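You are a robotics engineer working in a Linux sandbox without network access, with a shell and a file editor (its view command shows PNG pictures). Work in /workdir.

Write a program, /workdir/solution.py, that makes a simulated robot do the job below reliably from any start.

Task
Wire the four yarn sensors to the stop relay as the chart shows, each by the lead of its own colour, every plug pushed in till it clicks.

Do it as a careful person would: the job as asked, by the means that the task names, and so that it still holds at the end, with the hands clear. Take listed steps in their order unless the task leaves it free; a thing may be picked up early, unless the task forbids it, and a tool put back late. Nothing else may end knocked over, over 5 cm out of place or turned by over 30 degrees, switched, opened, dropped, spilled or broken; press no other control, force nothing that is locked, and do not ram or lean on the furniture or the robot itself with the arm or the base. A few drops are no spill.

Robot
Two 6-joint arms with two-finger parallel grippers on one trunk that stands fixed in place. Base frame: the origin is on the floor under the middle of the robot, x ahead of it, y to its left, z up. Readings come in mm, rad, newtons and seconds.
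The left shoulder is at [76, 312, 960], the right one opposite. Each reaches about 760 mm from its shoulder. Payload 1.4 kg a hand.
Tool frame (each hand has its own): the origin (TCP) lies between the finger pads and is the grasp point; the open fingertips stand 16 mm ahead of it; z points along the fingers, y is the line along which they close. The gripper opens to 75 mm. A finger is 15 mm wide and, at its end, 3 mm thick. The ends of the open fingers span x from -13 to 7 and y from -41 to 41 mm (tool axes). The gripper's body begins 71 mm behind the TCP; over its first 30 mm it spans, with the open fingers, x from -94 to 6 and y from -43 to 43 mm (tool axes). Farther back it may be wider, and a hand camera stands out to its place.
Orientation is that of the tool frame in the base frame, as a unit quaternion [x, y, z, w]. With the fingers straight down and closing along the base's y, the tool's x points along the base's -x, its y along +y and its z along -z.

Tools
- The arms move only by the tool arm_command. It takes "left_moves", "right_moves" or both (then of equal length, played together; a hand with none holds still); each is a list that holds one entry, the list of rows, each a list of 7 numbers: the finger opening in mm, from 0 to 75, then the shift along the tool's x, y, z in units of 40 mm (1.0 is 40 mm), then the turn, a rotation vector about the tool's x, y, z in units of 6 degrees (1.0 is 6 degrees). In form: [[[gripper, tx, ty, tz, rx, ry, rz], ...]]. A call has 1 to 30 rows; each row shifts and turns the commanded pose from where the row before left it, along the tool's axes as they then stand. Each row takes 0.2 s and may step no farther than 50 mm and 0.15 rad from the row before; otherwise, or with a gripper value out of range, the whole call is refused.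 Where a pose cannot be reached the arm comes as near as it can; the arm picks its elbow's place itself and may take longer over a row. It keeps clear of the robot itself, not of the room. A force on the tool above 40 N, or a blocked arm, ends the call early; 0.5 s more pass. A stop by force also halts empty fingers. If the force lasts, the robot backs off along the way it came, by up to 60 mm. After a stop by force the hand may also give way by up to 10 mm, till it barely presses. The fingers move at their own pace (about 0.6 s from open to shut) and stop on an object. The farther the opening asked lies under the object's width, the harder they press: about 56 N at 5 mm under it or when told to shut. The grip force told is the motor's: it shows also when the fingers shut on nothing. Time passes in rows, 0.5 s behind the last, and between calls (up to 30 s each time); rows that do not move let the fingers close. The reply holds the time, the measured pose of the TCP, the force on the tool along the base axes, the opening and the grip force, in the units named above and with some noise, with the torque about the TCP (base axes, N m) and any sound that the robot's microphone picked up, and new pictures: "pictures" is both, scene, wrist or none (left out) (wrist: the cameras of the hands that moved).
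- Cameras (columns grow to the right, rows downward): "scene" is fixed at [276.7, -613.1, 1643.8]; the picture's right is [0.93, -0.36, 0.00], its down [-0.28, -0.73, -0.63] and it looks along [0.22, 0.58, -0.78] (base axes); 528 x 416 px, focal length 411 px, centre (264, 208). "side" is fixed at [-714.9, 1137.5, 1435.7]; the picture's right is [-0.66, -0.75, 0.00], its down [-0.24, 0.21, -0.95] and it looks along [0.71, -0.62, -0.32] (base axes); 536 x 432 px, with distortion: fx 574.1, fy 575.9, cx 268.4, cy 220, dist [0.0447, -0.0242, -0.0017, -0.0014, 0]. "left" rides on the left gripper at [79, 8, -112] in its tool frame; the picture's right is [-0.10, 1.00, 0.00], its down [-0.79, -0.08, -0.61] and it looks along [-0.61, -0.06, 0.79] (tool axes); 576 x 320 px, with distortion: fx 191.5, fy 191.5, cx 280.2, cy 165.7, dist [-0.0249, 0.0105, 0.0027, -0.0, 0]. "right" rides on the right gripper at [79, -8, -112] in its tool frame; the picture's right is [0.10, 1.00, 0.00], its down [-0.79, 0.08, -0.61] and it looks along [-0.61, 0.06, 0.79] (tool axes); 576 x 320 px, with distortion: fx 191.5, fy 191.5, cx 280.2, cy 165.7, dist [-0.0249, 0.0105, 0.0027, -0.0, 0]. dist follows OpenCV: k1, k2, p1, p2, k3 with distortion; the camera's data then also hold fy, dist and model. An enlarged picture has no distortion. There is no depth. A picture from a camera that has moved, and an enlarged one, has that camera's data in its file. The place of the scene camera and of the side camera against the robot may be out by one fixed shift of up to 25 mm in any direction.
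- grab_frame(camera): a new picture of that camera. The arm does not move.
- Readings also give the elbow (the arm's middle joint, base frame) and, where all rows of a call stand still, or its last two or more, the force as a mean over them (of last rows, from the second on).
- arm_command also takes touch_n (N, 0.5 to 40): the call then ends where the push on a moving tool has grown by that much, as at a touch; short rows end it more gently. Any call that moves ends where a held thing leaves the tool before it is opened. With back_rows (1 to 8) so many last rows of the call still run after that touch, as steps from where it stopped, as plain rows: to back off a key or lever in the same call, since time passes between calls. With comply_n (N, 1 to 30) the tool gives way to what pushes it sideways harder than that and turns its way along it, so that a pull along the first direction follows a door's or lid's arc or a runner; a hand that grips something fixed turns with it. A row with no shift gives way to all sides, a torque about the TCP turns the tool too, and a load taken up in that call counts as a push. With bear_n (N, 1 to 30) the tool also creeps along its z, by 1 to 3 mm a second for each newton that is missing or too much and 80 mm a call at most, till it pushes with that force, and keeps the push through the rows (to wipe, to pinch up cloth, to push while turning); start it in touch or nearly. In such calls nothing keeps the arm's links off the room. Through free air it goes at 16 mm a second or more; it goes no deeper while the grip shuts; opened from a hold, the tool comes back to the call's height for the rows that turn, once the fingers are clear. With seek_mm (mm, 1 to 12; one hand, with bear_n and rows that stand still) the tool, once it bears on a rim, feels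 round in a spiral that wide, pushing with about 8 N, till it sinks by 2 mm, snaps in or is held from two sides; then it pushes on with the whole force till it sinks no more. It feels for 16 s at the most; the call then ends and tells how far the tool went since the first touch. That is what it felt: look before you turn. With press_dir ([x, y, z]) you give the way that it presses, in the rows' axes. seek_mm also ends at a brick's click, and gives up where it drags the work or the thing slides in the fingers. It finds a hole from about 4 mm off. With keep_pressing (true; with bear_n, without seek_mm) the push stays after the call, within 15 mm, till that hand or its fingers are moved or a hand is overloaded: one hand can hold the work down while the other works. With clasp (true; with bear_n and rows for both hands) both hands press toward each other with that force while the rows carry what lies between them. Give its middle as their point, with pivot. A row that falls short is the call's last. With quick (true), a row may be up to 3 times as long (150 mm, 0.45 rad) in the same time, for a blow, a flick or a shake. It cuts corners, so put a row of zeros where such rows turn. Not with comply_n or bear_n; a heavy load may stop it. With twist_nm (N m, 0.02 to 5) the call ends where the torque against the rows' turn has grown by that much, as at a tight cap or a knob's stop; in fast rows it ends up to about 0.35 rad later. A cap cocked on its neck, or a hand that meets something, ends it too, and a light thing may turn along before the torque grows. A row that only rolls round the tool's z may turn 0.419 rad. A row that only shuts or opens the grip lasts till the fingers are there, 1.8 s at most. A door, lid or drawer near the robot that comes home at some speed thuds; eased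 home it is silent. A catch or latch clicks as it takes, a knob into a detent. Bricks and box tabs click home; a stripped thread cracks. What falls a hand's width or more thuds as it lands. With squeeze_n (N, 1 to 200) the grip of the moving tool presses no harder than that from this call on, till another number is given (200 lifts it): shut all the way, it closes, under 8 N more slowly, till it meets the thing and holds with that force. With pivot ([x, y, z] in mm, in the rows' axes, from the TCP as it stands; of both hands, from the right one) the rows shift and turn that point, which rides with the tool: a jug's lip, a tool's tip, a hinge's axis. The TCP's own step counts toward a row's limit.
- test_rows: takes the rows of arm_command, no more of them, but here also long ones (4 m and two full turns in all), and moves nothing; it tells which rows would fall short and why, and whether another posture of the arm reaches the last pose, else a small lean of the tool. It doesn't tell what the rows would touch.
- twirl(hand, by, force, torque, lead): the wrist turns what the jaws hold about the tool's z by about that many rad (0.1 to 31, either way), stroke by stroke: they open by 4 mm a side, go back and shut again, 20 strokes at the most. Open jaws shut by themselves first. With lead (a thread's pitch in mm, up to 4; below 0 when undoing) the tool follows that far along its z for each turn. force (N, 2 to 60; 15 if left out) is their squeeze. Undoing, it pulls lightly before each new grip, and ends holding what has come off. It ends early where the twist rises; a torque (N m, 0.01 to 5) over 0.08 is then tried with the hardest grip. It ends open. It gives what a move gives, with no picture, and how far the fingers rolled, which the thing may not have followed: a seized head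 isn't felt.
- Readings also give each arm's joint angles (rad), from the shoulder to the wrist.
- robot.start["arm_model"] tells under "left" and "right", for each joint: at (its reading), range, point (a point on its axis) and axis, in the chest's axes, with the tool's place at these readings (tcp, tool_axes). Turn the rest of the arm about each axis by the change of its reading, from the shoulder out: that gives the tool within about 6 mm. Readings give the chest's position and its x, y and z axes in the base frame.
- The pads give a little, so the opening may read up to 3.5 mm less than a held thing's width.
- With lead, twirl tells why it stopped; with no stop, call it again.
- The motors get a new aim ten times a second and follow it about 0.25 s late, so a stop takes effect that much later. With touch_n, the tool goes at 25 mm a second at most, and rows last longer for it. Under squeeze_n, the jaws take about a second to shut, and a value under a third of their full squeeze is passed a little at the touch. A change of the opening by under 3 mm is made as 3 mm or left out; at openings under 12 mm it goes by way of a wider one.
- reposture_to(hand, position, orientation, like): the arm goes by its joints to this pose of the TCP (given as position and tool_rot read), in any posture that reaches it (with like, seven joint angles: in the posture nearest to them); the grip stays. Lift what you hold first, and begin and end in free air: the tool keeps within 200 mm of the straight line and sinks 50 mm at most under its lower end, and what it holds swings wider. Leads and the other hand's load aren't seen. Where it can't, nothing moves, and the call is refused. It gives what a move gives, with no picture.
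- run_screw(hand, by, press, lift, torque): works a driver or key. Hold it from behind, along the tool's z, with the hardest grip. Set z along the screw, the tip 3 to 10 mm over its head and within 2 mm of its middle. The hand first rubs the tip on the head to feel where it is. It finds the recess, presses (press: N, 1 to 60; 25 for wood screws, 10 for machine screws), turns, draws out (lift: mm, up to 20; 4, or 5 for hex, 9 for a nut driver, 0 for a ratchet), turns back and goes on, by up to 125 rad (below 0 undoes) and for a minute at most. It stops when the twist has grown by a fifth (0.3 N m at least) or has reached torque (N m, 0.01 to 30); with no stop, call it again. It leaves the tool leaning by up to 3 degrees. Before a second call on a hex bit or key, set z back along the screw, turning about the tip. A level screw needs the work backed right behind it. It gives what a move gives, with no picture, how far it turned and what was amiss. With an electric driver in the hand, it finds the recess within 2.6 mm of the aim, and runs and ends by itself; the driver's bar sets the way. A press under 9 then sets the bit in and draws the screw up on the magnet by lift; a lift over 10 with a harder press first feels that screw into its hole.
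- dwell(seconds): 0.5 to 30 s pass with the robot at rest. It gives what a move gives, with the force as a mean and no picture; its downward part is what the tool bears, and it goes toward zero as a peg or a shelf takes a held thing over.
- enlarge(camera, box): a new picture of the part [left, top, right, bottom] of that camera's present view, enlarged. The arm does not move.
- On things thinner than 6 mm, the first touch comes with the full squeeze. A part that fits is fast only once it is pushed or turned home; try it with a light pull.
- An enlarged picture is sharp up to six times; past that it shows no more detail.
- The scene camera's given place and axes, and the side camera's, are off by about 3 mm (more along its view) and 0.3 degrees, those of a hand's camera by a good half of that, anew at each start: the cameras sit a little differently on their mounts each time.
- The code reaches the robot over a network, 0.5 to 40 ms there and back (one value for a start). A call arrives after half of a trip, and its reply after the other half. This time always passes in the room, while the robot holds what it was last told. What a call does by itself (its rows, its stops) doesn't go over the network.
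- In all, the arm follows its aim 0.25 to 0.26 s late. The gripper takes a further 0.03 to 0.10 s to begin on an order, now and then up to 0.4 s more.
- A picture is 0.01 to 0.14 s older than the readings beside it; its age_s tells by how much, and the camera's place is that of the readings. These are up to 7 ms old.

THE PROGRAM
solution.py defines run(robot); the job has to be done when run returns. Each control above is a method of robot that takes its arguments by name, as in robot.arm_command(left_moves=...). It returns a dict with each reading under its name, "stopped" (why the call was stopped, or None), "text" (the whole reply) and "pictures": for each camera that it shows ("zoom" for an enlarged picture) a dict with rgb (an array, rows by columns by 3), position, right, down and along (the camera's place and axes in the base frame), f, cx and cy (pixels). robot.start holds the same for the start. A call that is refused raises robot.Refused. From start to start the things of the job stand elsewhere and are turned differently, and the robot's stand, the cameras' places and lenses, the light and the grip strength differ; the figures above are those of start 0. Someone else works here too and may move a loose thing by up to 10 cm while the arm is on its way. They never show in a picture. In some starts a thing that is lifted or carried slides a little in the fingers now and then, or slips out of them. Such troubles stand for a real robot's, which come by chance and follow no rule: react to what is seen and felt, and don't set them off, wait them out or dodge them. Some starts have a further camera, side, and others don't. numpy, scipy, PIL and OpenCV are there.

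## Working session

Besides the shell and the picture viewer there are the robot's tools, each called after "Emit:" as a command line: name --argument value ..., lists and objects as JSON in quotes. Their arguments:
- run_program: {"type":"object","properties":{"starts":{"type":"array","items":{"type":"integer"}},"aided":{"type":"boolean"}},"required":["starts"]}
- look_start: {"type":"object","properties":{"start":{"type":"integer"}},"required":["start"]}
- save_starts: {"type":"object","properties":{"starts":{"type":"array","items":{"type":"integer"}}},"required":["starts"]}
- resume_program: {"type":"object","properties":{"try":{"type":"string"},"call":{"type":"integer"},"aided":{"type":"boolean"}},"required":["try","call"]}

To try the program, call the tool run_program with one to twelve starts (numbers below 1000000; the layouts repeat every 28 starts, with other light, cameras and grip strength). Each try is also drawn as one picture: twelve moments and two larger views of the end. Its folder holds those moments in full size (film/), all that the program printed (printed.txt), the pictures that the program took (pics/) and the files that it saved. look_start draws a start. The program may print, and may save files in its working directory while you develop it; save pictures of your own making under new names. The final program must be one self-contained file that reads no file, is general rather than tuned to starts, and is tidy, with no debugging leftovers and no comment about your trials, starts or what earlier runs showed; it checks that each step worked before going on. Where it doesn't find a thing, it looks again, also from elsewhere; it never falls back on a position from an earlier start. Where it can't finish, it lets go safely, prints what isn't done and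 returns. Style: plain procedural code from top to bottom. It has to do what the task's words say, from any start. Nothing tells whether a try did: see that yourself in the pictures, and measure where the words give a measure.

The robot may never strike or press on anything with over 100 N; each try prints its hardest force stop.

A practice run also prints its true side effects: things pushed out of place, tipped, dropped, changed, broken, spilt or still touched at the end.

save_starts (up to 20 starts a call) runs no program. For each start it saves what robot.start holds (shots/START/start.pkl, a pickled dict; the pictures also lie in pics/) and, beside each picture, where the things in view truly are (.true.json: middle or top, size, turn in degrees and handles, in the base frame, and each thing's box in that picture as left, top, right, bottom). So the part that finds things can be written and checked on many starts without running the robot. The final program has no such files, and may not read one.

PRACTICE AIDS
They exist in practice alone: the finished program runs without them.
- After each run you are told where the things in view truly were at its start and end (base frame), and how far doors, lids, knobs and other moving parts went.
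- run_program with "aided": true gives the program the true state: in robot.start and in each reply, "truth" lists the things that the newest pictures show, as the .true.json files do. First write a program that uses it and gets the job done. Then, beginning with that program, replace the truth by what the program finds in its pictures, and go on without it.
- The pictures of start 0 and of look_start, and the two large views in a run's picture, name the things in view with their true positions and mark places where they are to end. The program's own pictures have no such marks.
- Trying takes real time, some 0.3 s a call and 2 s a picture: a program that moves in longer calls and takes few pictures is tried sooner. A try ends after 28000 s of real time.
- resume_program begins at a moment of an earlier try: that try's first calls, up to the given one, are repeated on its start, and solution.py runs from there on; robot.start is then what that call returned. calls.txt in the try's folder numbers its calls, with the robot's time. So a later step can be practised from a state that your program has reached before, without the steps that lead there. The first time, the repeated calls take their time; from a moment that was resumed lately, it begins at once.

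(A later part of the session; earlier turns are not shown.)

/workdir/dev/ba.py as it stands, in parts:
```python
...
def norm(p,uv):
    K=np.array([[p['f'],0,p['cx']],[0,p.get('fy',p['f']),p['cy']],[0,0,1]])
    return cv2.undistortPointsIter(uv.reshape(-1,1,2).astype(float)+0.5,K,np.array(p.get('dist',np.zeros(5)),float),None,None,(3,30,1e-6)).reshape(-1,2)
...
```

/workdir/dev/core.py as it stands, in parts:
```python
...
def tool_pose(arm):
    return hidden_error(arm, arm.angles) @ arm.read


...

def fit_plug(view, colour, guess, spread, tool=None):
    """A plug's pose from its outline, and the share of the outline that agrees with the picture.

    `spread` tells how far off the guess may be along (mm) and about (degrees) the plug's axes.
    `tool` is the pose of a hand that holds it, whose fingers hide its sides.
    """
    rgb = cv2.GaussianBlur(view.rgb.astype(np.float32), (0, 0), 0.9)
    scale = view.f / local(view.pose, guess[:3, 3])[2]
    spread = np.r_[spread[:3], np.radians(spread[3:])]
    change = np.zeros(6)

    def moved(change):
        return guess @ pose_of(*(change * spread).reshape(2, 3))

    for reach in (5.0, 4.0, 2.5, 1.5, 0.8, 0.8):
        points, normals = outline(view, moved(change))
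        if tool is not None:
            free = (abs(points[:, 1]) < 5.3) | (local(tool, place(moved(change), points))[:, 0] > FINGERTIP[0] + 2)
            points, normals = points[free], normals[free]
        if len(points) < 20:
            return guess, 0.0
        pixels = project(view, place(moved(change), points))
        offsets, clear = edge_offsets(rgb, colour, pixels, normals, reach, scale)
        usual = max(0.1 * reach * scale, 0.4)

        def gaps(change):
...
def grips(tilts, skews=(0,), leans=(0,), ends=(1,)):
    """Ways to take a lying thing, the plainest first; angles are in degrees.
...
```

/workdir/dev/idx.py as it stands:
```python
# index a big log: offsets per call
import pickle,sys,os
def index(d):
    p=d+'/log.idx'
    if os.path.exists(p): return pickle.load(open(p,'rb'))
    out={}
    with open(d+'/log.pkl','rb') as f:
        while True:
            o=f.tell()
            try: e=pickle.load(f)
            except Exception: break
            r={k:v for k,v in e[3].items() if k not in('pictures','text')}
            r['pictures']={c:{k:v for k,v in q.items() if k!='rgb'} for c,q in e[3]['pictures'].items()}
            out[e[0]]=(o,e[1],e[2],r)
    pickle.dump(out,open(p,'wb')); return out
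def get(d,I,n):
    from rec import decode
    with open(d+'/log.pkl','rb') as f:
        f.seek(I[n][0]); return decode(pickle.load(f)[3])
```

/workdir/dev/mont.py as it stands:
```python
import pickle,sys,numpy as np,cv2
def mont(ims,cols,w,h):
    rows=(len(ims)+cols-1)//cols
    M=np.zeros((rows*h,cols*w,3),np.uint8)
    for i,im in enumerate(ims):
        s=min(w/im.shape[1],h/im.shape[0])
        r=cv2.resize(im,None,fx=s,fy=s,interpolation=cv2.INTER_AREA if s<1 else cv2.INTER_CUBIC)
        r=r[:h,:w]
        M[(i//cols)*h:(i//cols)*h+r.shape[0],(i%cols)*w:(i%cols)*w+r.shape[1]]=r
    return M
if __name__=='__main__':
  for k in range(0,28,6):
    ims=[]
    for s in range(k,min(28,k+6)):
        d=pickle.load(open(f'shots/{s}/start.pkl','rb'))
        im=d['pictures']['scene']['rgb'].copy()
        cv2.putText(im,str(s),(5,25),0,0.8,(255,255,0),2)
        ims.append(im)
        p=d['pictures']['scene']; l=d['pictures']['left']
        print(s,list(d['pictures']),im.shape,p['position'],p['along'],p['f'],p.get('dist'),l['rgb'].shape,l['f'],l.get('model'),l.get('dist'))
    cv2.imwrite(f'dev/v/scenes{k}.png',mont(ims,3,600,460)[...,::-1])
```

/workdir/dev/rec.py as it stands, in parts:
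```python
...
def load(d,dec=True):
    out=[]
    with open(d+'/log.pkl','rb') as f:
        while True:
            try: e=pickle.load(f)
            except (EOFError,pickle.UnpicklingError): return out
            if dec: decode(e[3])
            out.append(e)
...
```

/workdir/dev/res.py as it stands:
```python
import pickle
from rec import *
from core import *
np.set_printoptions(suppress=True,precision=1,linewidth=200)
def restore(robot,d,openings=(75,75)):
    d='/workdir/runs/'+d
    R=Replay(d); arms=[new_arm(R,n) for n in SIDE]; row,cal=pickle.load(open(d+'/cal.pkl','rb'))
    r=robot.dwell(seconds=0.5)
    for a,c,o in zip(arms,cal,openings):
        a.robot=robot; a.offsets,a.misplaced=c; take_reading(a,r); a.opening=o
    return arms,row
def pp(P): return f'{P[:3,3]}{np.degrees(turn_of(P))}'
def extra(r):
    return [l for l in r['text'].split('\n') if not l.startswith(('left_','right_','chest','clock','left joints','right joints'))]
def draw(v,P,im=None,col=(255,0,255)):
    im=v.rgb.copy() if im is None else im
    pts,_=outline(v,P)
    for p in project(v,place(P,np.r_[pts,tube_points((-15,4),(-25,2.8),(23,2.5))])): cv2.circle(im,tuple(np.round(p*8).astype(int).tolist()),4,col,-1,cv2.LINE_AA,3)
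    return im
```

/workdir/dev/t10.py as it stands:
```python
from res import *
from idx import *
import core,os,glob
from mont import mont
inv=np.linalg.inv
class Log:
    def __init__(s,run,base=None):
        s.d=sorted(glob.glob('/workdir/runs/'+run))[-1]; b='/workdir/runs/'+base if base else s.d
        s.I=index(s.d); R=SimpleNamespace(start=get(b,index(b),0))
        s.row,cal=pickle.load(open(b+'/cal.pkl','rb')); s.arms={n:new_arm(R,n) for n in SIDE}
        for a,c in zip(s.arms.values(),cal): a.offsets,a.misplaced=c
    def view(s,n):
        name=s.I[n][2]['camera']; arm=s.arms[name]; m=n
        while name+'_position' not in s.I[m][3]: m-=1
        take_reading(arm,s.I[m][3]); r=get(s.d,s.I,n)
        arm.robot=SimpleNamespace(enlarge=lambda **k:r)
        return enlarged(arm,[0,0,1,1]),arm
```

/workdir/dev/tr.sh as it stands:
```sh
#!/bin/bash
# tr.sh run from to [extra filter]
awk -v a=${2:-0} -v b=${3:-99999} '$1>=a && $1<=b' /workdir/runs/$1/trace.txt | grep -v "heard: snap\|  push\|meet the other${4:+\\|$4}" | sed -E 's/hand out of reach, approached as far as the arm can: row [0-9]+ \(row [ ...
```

```bash
cd /workdir; dev/tr.sh 021_start21 30 300 '  fit\|   plan \|survey' | cut -c1-190| sed 's/stopped in row.*the arm was blocked[^]]*/blocked/'; for r in 13 0; do grep approach runs/021_start$r/trace.txt | awk '{s=$1; for(i=10;i<NF;i+=5) s=s" | "$(i-1)" "$i; print s,$NF}'; done
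```

```text
33 row (485,51,780|0) [(([ 0.1,  1. , -0. ,  0.3,  0.1,  0.3, -3.1]), ([ 1.5, -0.2,  8.7])), (([ 0.1,  1.1,  0. ,  0.1,  1.5,  0.5, -2.2]), ([5.4, 3.1, 9. ]))]
36 chart (625,67,740|12) {'red': 2, 'yellow': 4, 'green': 1, 'blue': 3}
41 PLUG_IN l yellow (657,365|7) tilt 36 lean,skew [0. 0.]  154.0
52   hand 12.1 (([-5.7,  0.8, -4. ]), 38)
56   hand 12.1 (([-10.6,   1.1,  -1.6]), 36)
68   approach 0 0.0 5h(-2.3,0.1,-0.9) 5(0.7,0.7,-0.3) ok
76     ! ['blocked] (437,209,792|1) [-1.6  0.4 -0.3] 12.1
80   hand 12.1 (([-11.2,   1.1,  -1.3]), 36)
102   approach 0 1.2 5(-2.6,-1.2,1.6) 5(2.0,-1.1,1.8) ok
110     ! ['blocked] (436,208,794|1) [-1.4  0.5  0.4] 12.1
114   hand 12.1 (([-12. ,   1.1,  -0.9]), 36)
126   approach 0 -1.2 5h(-3.1,-0.2,-3.2) 5h(1.1,-0.9,-1.0) ok
134     ! ['blocked] (439,207,793|1) [-1.3  0.3  0.7] 12.1
138   set down (384,244,767|1)
150 PLUG_IN l yellow (403,234|-23) tilt 36 lean,skew [0. 0.]  154.0
160   hand 12.1 (([-5.9,  0.8, -5.9]), 32)
163   hand 12.1 (([-4.9,  0.8, -5.6]), 38)
195   approach 0 0.0 5(-2.4,-1.7,-0.1) 5h(-1.7,-1.3,-1.0) MISS
200   hand 12.1 (([-10.5,   1. ,  -3.1]), 36)
212   approach 0 1.2 5h(-2.8,-0.7,0.0) 5(0.8,-0.6,2.2) ok
220     ! ['blocked] (436,209,792|0) [-0.8 -0.1 -0.6] 12.1
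224   hand 12.1 (([-10.6,   1. ,  -3.1]), 36)
236   approach 0 -1.2 5h(-2.8,0.2,-2.0) 5(2.0,-0.5,-0.3) ok
253 PLUG_IN l yellow (582,396|15) tilt 36 lean,skew [0. 0.]  -67.5
264   hand 11.4 (([3.3, 0.9, 0.4]), 25)
269   set down (610,434,769|1)
276 PLUG_IN l yellow (611,432|7) tilt 36 lean,skew [0. 0.]  -67.5
286   hand 12.1 (([-7.4,  0.9, -3.5]), 38)
290   hand 12.1 (([-8.7,  1. , -2.8]), 37)
87 | 5h(-2.7,-0.5,-1.3) 5h(-0.8,-0.0,-1.9) | 5h(-2.5,-1.9,-0.7) 5(-1.1,-1.8,-0.5) | 5(-2.3,-1.9,0.4) 5(-0.9,-2.1,-0.2) MISS
104 | 5(-2.4,0.6,0.7) 5(-0.6,0.3,0.7) ok
156 | 6h(-2.4,-0.4,-0.4) 6(2.4,1.2,0.8) | 6(-2.6,-1.6,2.8) 6(2.2,0.2,0.3) ok
206 | 4h(-2.4,0.9,-1.4) 4h(-0.6,0.8,-2.1) | 4(-1.8,0.0,0.4) 4(-0.8,0.0,-0.3) ok
246 | 6h(-2.4,0.4,-0.3) 6(1.0,-0.3,0.7) ok
292 | 4h(-1.8,-0.6,-1.3) 4(0.5,-0.9,-0.1) ok
354 | 3h(-3.1,-0.6,-1.2) 4(0.8,0.7,1.6) | 3h(-3.3,-0.1,1.7) 3h(0.8,0.1,-1.5) | 4h(-4.7,0.1,-1.7) 3h(1.0,-1.8,-0.5) MISS
370 | 3h(-3.3,-0.5,0.8) 4h(1.1,0.7,0.4) ok
412 | 3h(-2.8,-0.6,-1.1) 3(0.2,0.1,0.3) ok
464 | 3h(-3.4,-1.1,-0.9) 3(2.6,1.4,2.2) | 3(-2.7,0.4,0.7) 3(0.9,-0.3,0.3) ok
67 | 5h(-2.7,0.3,-1.1) 5(0.5,0.3,0.3) ok
119 | 6h(-4.5,1.6,-2.4) 6(1.6,-2.0,4.0) | 6(0.4,-1.7,5.9) 6(1.7,-0.6,-0.0) ok
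178 | 4h(-3.1,-0.3,-1.5) 4(1.6,-0.9,0.5) ok
236 | 5h(-3.0,0.3,-1.5) 5(1.1,1.0,-0.2) ok
281 | 4h(-2.9,-0.0,-1.3) 4(1.8,-0.5,0.8) ok
307 | 4(-1.9,-1.1,0.9) 4(0.7,-0.3,1.1) ok
348 | 2h(-2.9,1.2,-1.3) 2(1.3,-1.1,-0.3) ok
391 | 3h(-2.3,0.0,-0.4) 3h(2.1,0.3,-0.6) ok
444 | 3h(-4.5,-1.3,-1.4) 3(1.5,0.2,1.7) | 3h(-3.4,-0.2,-0.6) 3(1.2,0.4,1.1) ok
```

View /workdir/runs/021_start0/film.png

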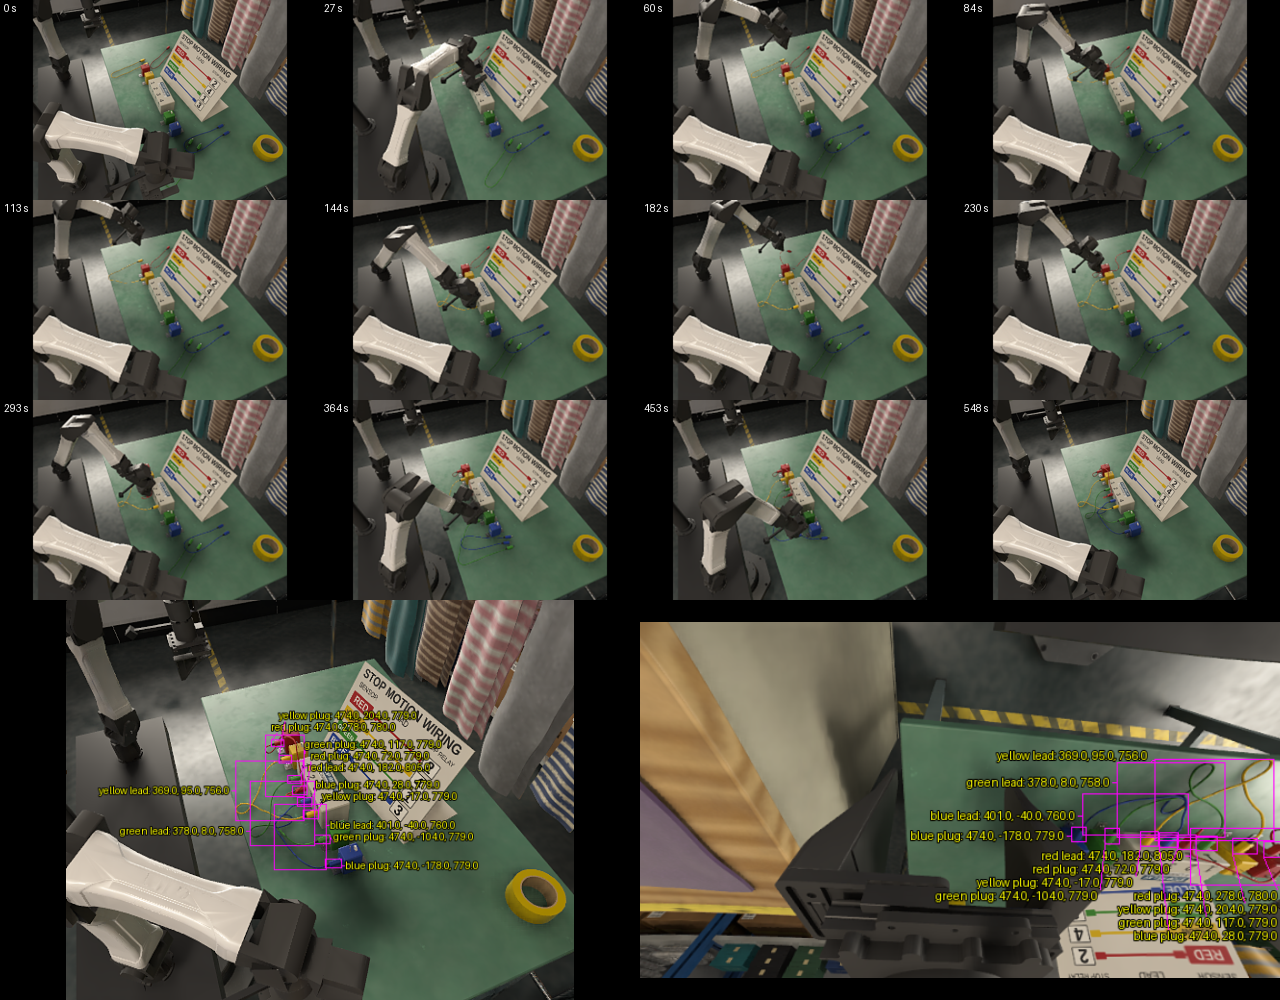

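```bash
cd /workdir; dev/tr.sh 021_start21 41 60 '   plan \|survey' | cut -c1-100; cat > dev/crop.py <<'E'
import sys,cv2,numpy as np,glob
sys.path.insert(0,'/workdir/dev')
from mont import mont
ims=[]
for a in sys.argv[2:]:
    if '_' in a: d='/workdir/runs/'+a; continue
    im=cv2.imread(f'{d}/fit{int(a):04d}.jpg'); m=(im[...,0]>200)&(im[...,2]>200)&(im[...,1]<90); cx=int(np.clip(np.nonzero(m)[1].mean() if m.any() else 288,120,456))
    im=cv2.resize(im[:,cx-120:cx+120],None,fx=1.5,fy=1.5,interpolation=cv2.INTER_CUBIC); cv2.putText(im,a,(3,14),0,.5,(0,255,255)); ims.append(im)
cv2.imwrite('/workdir/dev/v/a.png',mont(ims,int(sys.argv[1]),360,480))
E
python3 dev/crop.py 5 021_start21 52 56 160 163 200 264 019_start13 137 141 387 391
```

```text
41 PLUG_IN l yellow (657,365|7) tilt 36 lean,skew [0. 0.]  154.0
44    fit (652,368,747|10) [-5.8  0.4  0.6][1.2 2.3 2.9] 1.0
47    fit (656,368|10) [ 3.3 -0.3 -1.3][-0.2  0.6 -0.3] 0.99
52    fit (652,366,761|10) [-1.2 -0.8 -1.7][-0.1  2.3 -0. ] 1.0
52   hand 12.1 (([-5.7,  0.8, -4. ]), 38)
56    fit (398,246,799|0) [-1.6  0.   0.4][0.1 0.7 0.1] 0.81
56    fit (398,246,799|0) [-1.3  0.   0.8][ 0.2 18.6  0.1] 0.81
56    fit (397,246,794|-0) [-1.2 -0.1 -5.4][ 0.2  8.6 -0.2] 0.35
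56    fit (398,246,799|0) [5.  0.  0.5][-0.2  0.9  0.1] 0.79
56    fit (398,246,799|0) [ 4.9  0.  -1.1][-0.1 18.8  0.2] 0.79
56    fit (398,246,799|0) [4.4 0.1 2.1][ -0.2 -17.    0. ] 0.79
56    fit (405,245,797|-0) [-2.1 -0.3 -2. ][ 0.1 -2.1 -0.5] 0.82
56    fit (407,246,799|0) [ 0. -0.  0.][ 0. -0. -0.] 0.0
56    fit (407,246,799|0) [-0.   0.2  0.1][-0.   3.2 -0. ] 0.21
56   hand 12.1 (([-10.6,   1.1,  -1.6]), 36)
```

View /workdir/dev/v/a.png

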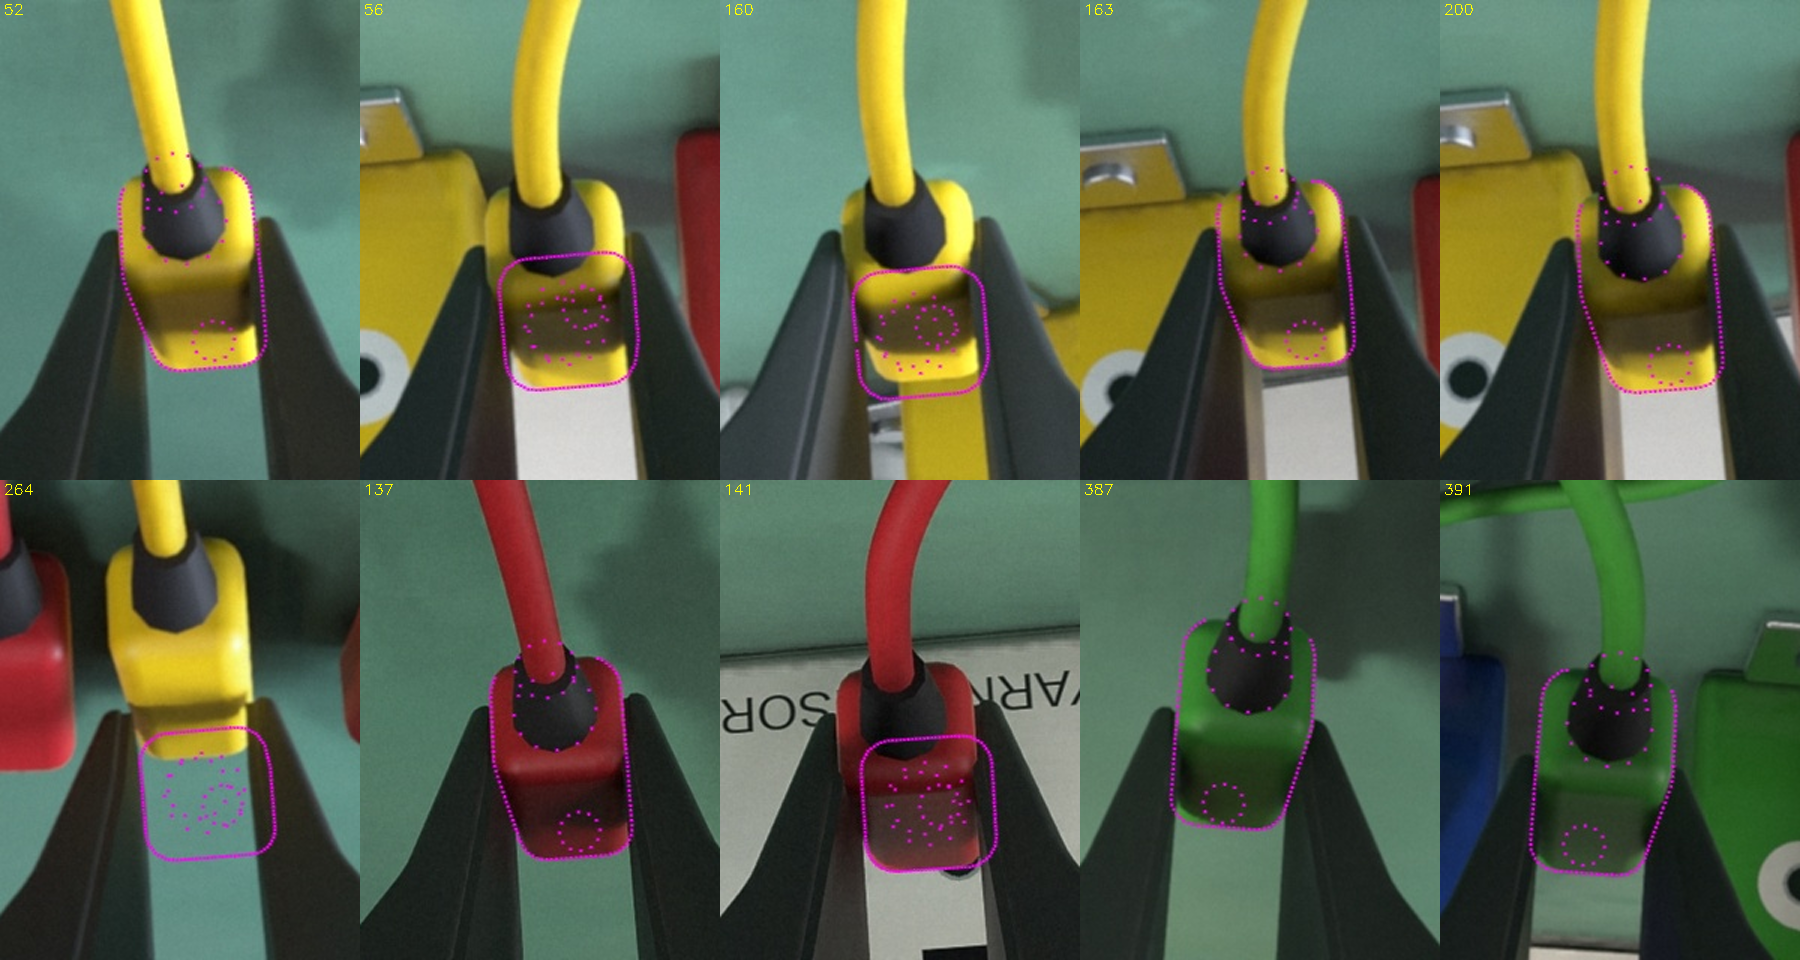

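```bash
cd /workdir; grep -h '  push' runs/021_start21/trace.txt runs/021_start0/trace.txt runs/019_start24/trace.txt | sed -E 's/\. +/,/g; s/\[ +/[/g; s/\.\]/]/g; s/ 8:.* 14:/ 14:/' | cut -c1-150; grep -h 'blocked' runs/021_start21/trace.txt | head -2 | cut -c1-300;  dev/tr.sh 021_start21 440 660 '  fit\|approach\| hand ' | cut -c1-170
```

```text
76   push 4:[-4,-0,-1] 14:[-14,-1,1] 17:[-18,-0,0] 20:[-19,-1,-2] 22:[-22,-2,0] 24:[-2,0,-0] False
110   push 4:[-4,0,-1] 14:[-15,-0,2] 17:[-17,-1,1] 20:[-19,-1,-0] 22:[-24,-1,-0] 24:[-1,0,0] False
134   push 4:[-4,0,0] 14:[-15,-0,-1] 17:[-18,0,2] 20:[-23,-1,0] 22:[-23,-1,0] 24:[-1,0,1] False
220   push 4:[-8,2,1] 14:[-16,-0,1] 17:[-16,-1,4] 20:[-18,-1,3] 22:[-22,-1,1] 24:[-1,-0,-1] False
245   push 4:[-4,-1,-1] 14:[-8,-0,-6] 17:[-16,1,-2] 20:[-16,0,-4] 22:[-16,-2,-7] 1:[4,0,-7] True
310   push 4:[-4,1,1] 14:[-13,0,-2] 17:[-13,-1,-3] 20:[-17,0,-1] 1:[1,-1,-2] True
354   push 4:[-1,-0,-2] 14:[-12,0,-3] 17:[-11,-0,-8] 20:[-13,0,-9] 1:[4,0,-10] True
418   push 4:[-5,0,0] 14:[-13,-1,-1] 17:[-18,-0,-0] 20:[-19,-1,0] 22:[-23,3,-1] 24:[-22,-2,1] 26:[-2,1,1] False
453   push 4:[-4,-0,-0] 14:[-15,1,-0] 17:[-17,1,-0] 20:[-17,-0,-4] 22:[-13,-3,-5] 1:[1,-0,-4] True
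543   push 4:[-6,-0,3] 14:[-8,0,-4] 1:[-1,0,-2] True
596   push 4:[-2,2,-1] 14:[-13,-1,0] 17:[-14,-0,-1] 1:[-2,-2,-0] True
75   push 4:[-2,0,-2] 14:[-10,-0,-4] 17:[-14,2,-3] 20:[-14,2,-7] 1:[5,1,-7] True
126   push 4:[-4,-1,-0] 14:[-14,3,-1] 17:[-15,-0,-2] 1:[2,-1,-2] True
186   push 4:[-4,0,0] 14:[-10,0,-5] 17:[-14,1,-5] 20:[-15,0,-7] 1:[6,-0,-7] True
244   push 4:[-4,1,0] 14:[-12,0,-2] 17:[-10,-1,-7] 20:[-13,-0,-4] 1:[1,-1,-4] True
290   push 4:[-3,-0,-0] 14:[-13,-1,-1] 17:[-16,-1,0] 20:[-23,-0,-1] 22:[-22,-1,-0] 24:[-22,0,-2] 26:[-2,-1,1] False
314   push 4:[-1,1,-2] 14:[-12,0,-4] 17:[-11,1,-6] 1:[4,1,-5] True
355   push 4:[-5,-4,-1] 14:[-13,0,-2] 17:[-12,2,-1] 1:[3,6,-3] True
398   push 4:[-4,-1,-1] 14:[-13,1,-3] 17:[-14,-1,-1] 1:[2,-0,-4] True
452   push 4:[-3,0,0] 14:[-13,-0,-2] 17:[-13,0,-4] 20:[-17,1,-2] 1:[-2,-2,-2] True
70   push 4:[-6,1,-0] 14:[-11,0,-4] 17:[-12,-0,-4] 20:[-13,-1,-7] 1:[2,-2,-3] True
132   push 4:[-4,-0,-0] 14:[-15,4,-1] 17:[-17,4,-1] 1:[2,-3,-2] True
173   push 4:[-3,0,-1] 14:[-10,-0,-4] 17:[-10,1,-7] 1:[4,-1,-8] True
214   push 4:[-4,0,0] 14:[-13,1,-2] 17:[-14,-1,-2] 1:[4,-4,-2] True
257   push 4:[-4,0,1] 14:[-9,0,-5] 17:[-14,1,-5] 1:[1,-0,-3] True
300   push 4:[-5,-2,-0] 14:[-13,-0,-2] 17:[-14,0,-3] 20:[-16,1,-5] 1:[1,-0,-2] True
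343   push 4:[-4,-0,-1] 14:[-12,1,-4] 17:[-14,0,-4] 20:[-11,2,-8] 1:[5,2,-6] True
405   push 4:[-4,0,0] 14:[-12,0,-2] 1:[2,2,-2] True
76     ! ['stopped in row 4 (left hand): the arm was blocked; the commanded pose is now the measured one'] (437,209,792|1) [-1.6  0.4 -0.3] 12.1
110     ! ['stopped in row 4 (left hand): the arm was blocked; the commanded pose is now the measured one'] (436,208,794|1) [-1.4  0.5  0.4] 12.1
462  survey right 0 ['g(749,-254|-38)1.46', 'g(773,-217|-38)1.44', 'b(641,-369|38)1.48', 'b(668,-405|38)1.46']
462   plan blue (641,-369|38) (np.float32(0.0), 'plug_in')
462   plan green (749,-254|-38) (np.float32(0.68), 'plug_in')
462   plan blue (668,-405|38) (np.float32(0.05), 'plug_in')
462   plan green (773,-217|-38) (np.float32(2.34), 'drag_ready')
462 PLUG_IN r green (749,-254|-38) tilt 42 lean,skew [14. 12.]  -154.0
467   take FAILED 28.6
473  survey right 0 ['g(749,-256|-38)1.46', 'g(775,-220|-38)1.44', 'b(641,-371|38)1.48', 'b(668,-406|38)1.46']
473   plan blue (641,-371|38) (np.float32(0.0), 'plug_in')
473   plan blue (668,-406|38) (np.float32(0.05), 'plug_in')
473   plan green (775,-220|-38) (np.float64(2.34), 'drag_ready')
473   plan green (749,-256|-38) (np.float64(1.68), 'plug_in')
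473 PLUG_IN r blue (641,-371|38) tilt 36 lean,skew [0. 0.]  -228.0
551  survey right 0 ['g(750,-256|-38)1.45', 'g(775,-218|-38)1.45', 'b(640,-394|-23)1.41']
551   plan green (775,-218|-38) (np.float64(2.34), 'drag_ready')
551   plan blue (640,-394|-23) (np.float64(0.0), 'plug_in')
551   plan green (750,-256|-38) (np.float64(1.85), 'plug_in')
551 PLUG_IN r blue (640,-394|-23) tilt 36 lean,skew [0. 0.]  -22.5
604  survey right 0 ['g(749,-255|-38)1.46', 'g(774,-218|-38)1.45']
604   plan green (774,-218|-38) (np.float64(2.34), 'drag_ready')
604   plan green (749,-255|-38) (np.float64(1.68), 'plug_in')
604 PLUG_IN r green (749,-255|-38) tilt 42 lean,skew [14. 12.]  -154.0
611   take FAILED 29.0
617  survey right 0 ['g(775,-219|-38)1.45', 'g(749,-256|-38)1.44']
617   plan green (775,-219|-38) (np.float64(2.34), 'drag_ready')
617   plan green (749,-256|-38) (np.float64(2.68), 'plug_in')
617 DRAG_READY r green (737,-188,742|-34) tilt 44 lean,skew [-0. 30.] 50.0 -154.0
628   set down (547,-289,767|0)
634  survey right 0 ['g(616,-265|53)1.47', 'g(741,-267|-15)1.43']
634   plan green (616,-265|53) (np.float64(0.0), 'plug_in')
634   plan green (741,-267|-15) (np.float64(2.61), 'plug_in')
634 PLUG_IN r green (616,-265|53) tilt 36 lean,skew [0. 0.]  -154.0
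651 Traceback (most recent call last):
```

```bash
cd /workdir; cat > dev/t28.py <<'E'
import re,glob,sys,numpy as np
np.set_printoptions(suppress=True,precision=2)
E=[]
for f in sum((glob.glob(f'/workdir/runs/{a}/trace.txt') for a in sys.argv[1:]),[]):
    for l in open(f):
        if 'PLUG_IN' in l: side=1 if l.split()[2][0]=='l' else -1
        if '  approach' in l:
            up=float(l.split()[3]); P=np.array([[float(x) for x in m.split(',')] for m in re.findall(r'\(([^)]*)\)',l)])[1:]
            for k in range(0,len(P)-4,5):
                g=np.array([22 if k==0 else 20,13,7,2.5,-1.5]); e=P[k:k+5]-np.c_[-g,.05*side*g,-.3*g+up]
                if abs(e).max()<15: E.append(e)
E=np.array(E); print(len(E)); print('mean',E.mean(0)); print('sd',E.std(0))
for k in range(1,5): print(k,[np.polyfit(E[:,k-1,a],E[:,k,a],1)[0].round(2) for a in range(3)])
E
python3 dev/t28.py '019*' '021*'
```

```text
64
mean [[ 1.29 -0.17 -1.08]
 [-0.61 -0.05 -0.34]
 [ 0.19  0.31  1.5 ]
 [-0.3  -0.24  0.17]
 [-0.89 -0.09 -0.51]]
sd [[1.64 2.56 2.68]
 [1.22 1.14 0.88]
 [1.07 1.9  2.87]
 [0.84 0.93 1.26]
 [1.25 0.84 1.1 ]]
1 [np.float64(-0.37), np.float64(0.19), np.float64(0.17)]
2 [np.float64(-0.29), np.float64(-0.95), np.float64(-1.92)]
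3 [np.float64(-0.11), np.float64(0.21), np.float64(0.2)]
4 [np.float64(-0.2), np.float64(0.15), np.float64(-0.12)]
```

```bash
cd /workdir; grep -h approach runs/021_start0/trace.txt runs/021_start13/trace.txt | sed -n '1,3p;10p;12p;17p' | cut -c1-420
```

```text
67   approach 0 0.0 6h(-35.4,2.3,-13.0) 6h(-22.0,-1.3,-6.2) 6h(-14.3,-0.9,-2.7) 6h(-6.1,1.2,-3.6) 5h(-2.7,0.3,-1.1) 5(0.5,0.3,0.3) ok
119   approach 0 0.0 6h(-37.7,1.0,-11.7) 6h(-23.7,2.3,-6.7) 7h(-11.8,-1.7,-3.4) 7h(-6.1,1.0,-2.7) 6h(-4.5,1.6,-2.4) 6(1.6,-2.0,4.0) 6h(-18.8,5.1,-13.8) 6h(-14.6,1.6,-6.1) 6h(-9.5,-3.1,0.9) 6(0.4,-1.7,5.9) 6(1.7,-0.6,-0.0) ok
178   approach 0 0.0 5h(-37.1,2.5,-12.7) 5h(-19.5,1.8,-5.3) 5h(-13.4,1.0,-4.0) 4h(-6.0,-0.0,-1.5) 4h(-3.1,-0.3,-1.5) 4(1.6,-0.9,0.5) ok
87   approach 0 0.0 6h(-36.8,3.6,-10.5) 6h(-20.2,-1.7,-4.8) 6h(-13.3,0.5,-3.5) 5h(-7.0,0.3,-1.1) 5h(-2.7,-0.5,-1.3) 5h(-0.8,-0.0,-1.9) 6h(-17.3,4.0,-8.7) 6h(-14.4,1.7,-4.3) 5(-5.4,-0.7,2.3) 5h(-2.5,-1.9,-0.7) 5(-1.1,-1.8,-0.5) 6h(-17.6,4.7,-8.2) 6h(-15.1,2.5,-5.5) 5(-4.8,-0.8,2.0) 5(-2.3,-1.9,0.4) 5(-0.9,-2.1,-0.2) MISS
156   approach 0 0.0 6h(-36.8,1.6,-13.6) 6h(-20.3,-0.1,-5.7) 6h(-14.0,-0.2,-3.9) 6h(-6.3,-0.0,-1.9) 6h(-2.4,-0.4,-0.4) 6(2.4,1.2,0.8) 6h(-19.0,4.6,-12.7) 6h(-15.2,1.7,-5.2) 6(-7.2,-3.0,3.4) 6(-2.6,-1.6,2.8) 6(2.2,0.2,0.3) ok
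370   approach 10 1.2 4h(-37.1,-0.3,-3.8) 4h(-19.3,2.3,-4.7) 4h(-14.0,-1.2,-3.6) 3h(-6.7,-0.6,0.7) 3h(-3.3,-0.5,0.8) 4h(1.1,0.7,0.4) ok
```

```bash
cd /workdir/dev; cat > t29.py <<'E'
from t10 import *
import sys
out=[]
for run in ('021_start0','021_start13','021_start21'):
    L=Log(run)
    for l in open(L.d+'/trace.txt'):
        w=l.split()
        if 'PLUG_IN' in l: g=dict(run=run,col=w[3],tilt=int(w[6]),V=[]); out.append(g)
        if len(w)>2 and w[1]=='hand':
            v,arm=L.view(int(w[0])); g['V'].append((int(w[0]),v,tool_pose(arm)))
pickle.dump([g for g in out if g['V']],open('hand.pkl','wb'))
E
python3 t29.py; cat > t30.py <<'E'
from t10 import *
G=pickle.load(open('hand.pkl','rb'))
src=open('core.py').read()
def variant(*subs):
    s=src
    for a,b in subs: assert a in s,a; s=s.replace(a,b)
    d={}; exec(s,d); return d
VS=[variant(),variant(('FINGERTIP[0] + 2','FINGERTIP[0] - 1'))]
for g in G:
    line=[]
    for D in VS:
        o=[]
        for n,v,tool in g['V'][:3]:
            P0=tool@inv(grips([g['tilt']])[0].hold); r=P0[:3,3]-v.pose[:3,3]; r/=np.linalg.norm(r)
            P,a=D['fit_plug'](v,g['col'],P0,np.array([15,15,15,1.5,10,1.5]),tool); o.append('%5.1f/%.2f'%((P[:3,3]-P0[:3,3])@r,a))
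        line.append(' '.join(o).ljust(33))
    print(g['run'][-2:],g['col'][0],g['V'][0][0],'|'.join(line))
E
python3 t30.py
```

```text
t0 y 50   2.3/1.00   2.5/0.89            |  0.9/1.00   0.4/0.80            
t0 y 93   1.2/1.00   1.2/1.00            |  1.2/1.00   1.3/1.00            
t0 r 161   1.4/1.00   1.8/1.00            |  0.7/1.00   0.8/1.00            
t0 r 220  -0.3/1.00   0.8/0.90            | -0.2/1.00   0.2/0.84            
t0 g 264   0.8/0.62   3.1/0.95  -0.6/0.92 |  2.9/0.62   4.0/0.84   1.1/0.89 
t0 g 331  -2.3/0.97  -2.2/0.93            | -1.5/0.93  -2.5/0.83            
t0 b 374   4.0/1.00   4.7/1.00            |  6.0/0.95   6.0/0.79            
t0 b 417   3.5/1.00   6.3/0.81            |  8.9/0.97   8.0/0.83            
13 y 50  -1.4/1.00  -2.1/0.83  -2.1/0.85 | -1.5/0.98  -1.9/0.83  -2.0/0.84 
13 y 129   2.0/1.00   4.9/0.75            |  0.1/0.96   2.0/0.89            
13 r 180   1.9/1.00  -2.2/1.00            | -1.1/0.98  -2.2/0.96            
13 r 230   1.7/1.00   3.3/0.97            | -0.8/0.94  -1.2/0.96            
13 g 274  -1.9/1.00  -0.9/1.00            | -1.0/0.90  -2.0/0.82            
13 g 317   0.0/0.00   4.8/1.00   4.4/1.00 | -1.1/0.88  -0.4/0.88  -0.4/0.88 
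13 b 395   1.5/1.00   1.4/1.00            |  4.1/0.96  -0.3/0.84            
13 b 437   0.2/1.00   1.4/0.75            | -3.1/0.79  -0.9/0.82            
21 y 52  -0.4/1.00  -2.2/0.81  -2.4/0.79 | -0.4/1.00  -1.9/0.76  -2.2/0.76 
21 y 160   1.5/0.50  -1.4/0.85  -1.2/0.82 |  1.4/0.57   1.5/0.83   0.5/0.82 
21 y 264 -11.0/0.25                       | -4.0/0.59                       
21 y 286   1.4/0.97   3.0/0.97            |  1.4/0.92   2.8/0.98            
21 r 329   1.6/1.00   0.8/1.00            |  0.3/1.00   0.5/0.93            
21 r 373   1.5/1.00  -1.5/0.74   0.9/0.97 |  1.3/0.88  -1.8/0.64   1.1/0.88 
21 b 483  -2.6/0.98  -4.3/0.91  -4.5/0.84 | -4.3/0.91  -4.5/0.87  -4.7/0.77 
21 b 562  -2.9/0.98  -2.5/0.89            | -3.1/0.96  -3.0/0.93            
21 g 645   2.5/1.00   3.4/1.00            | -0.9/0.87  -0.3/0.84            
```

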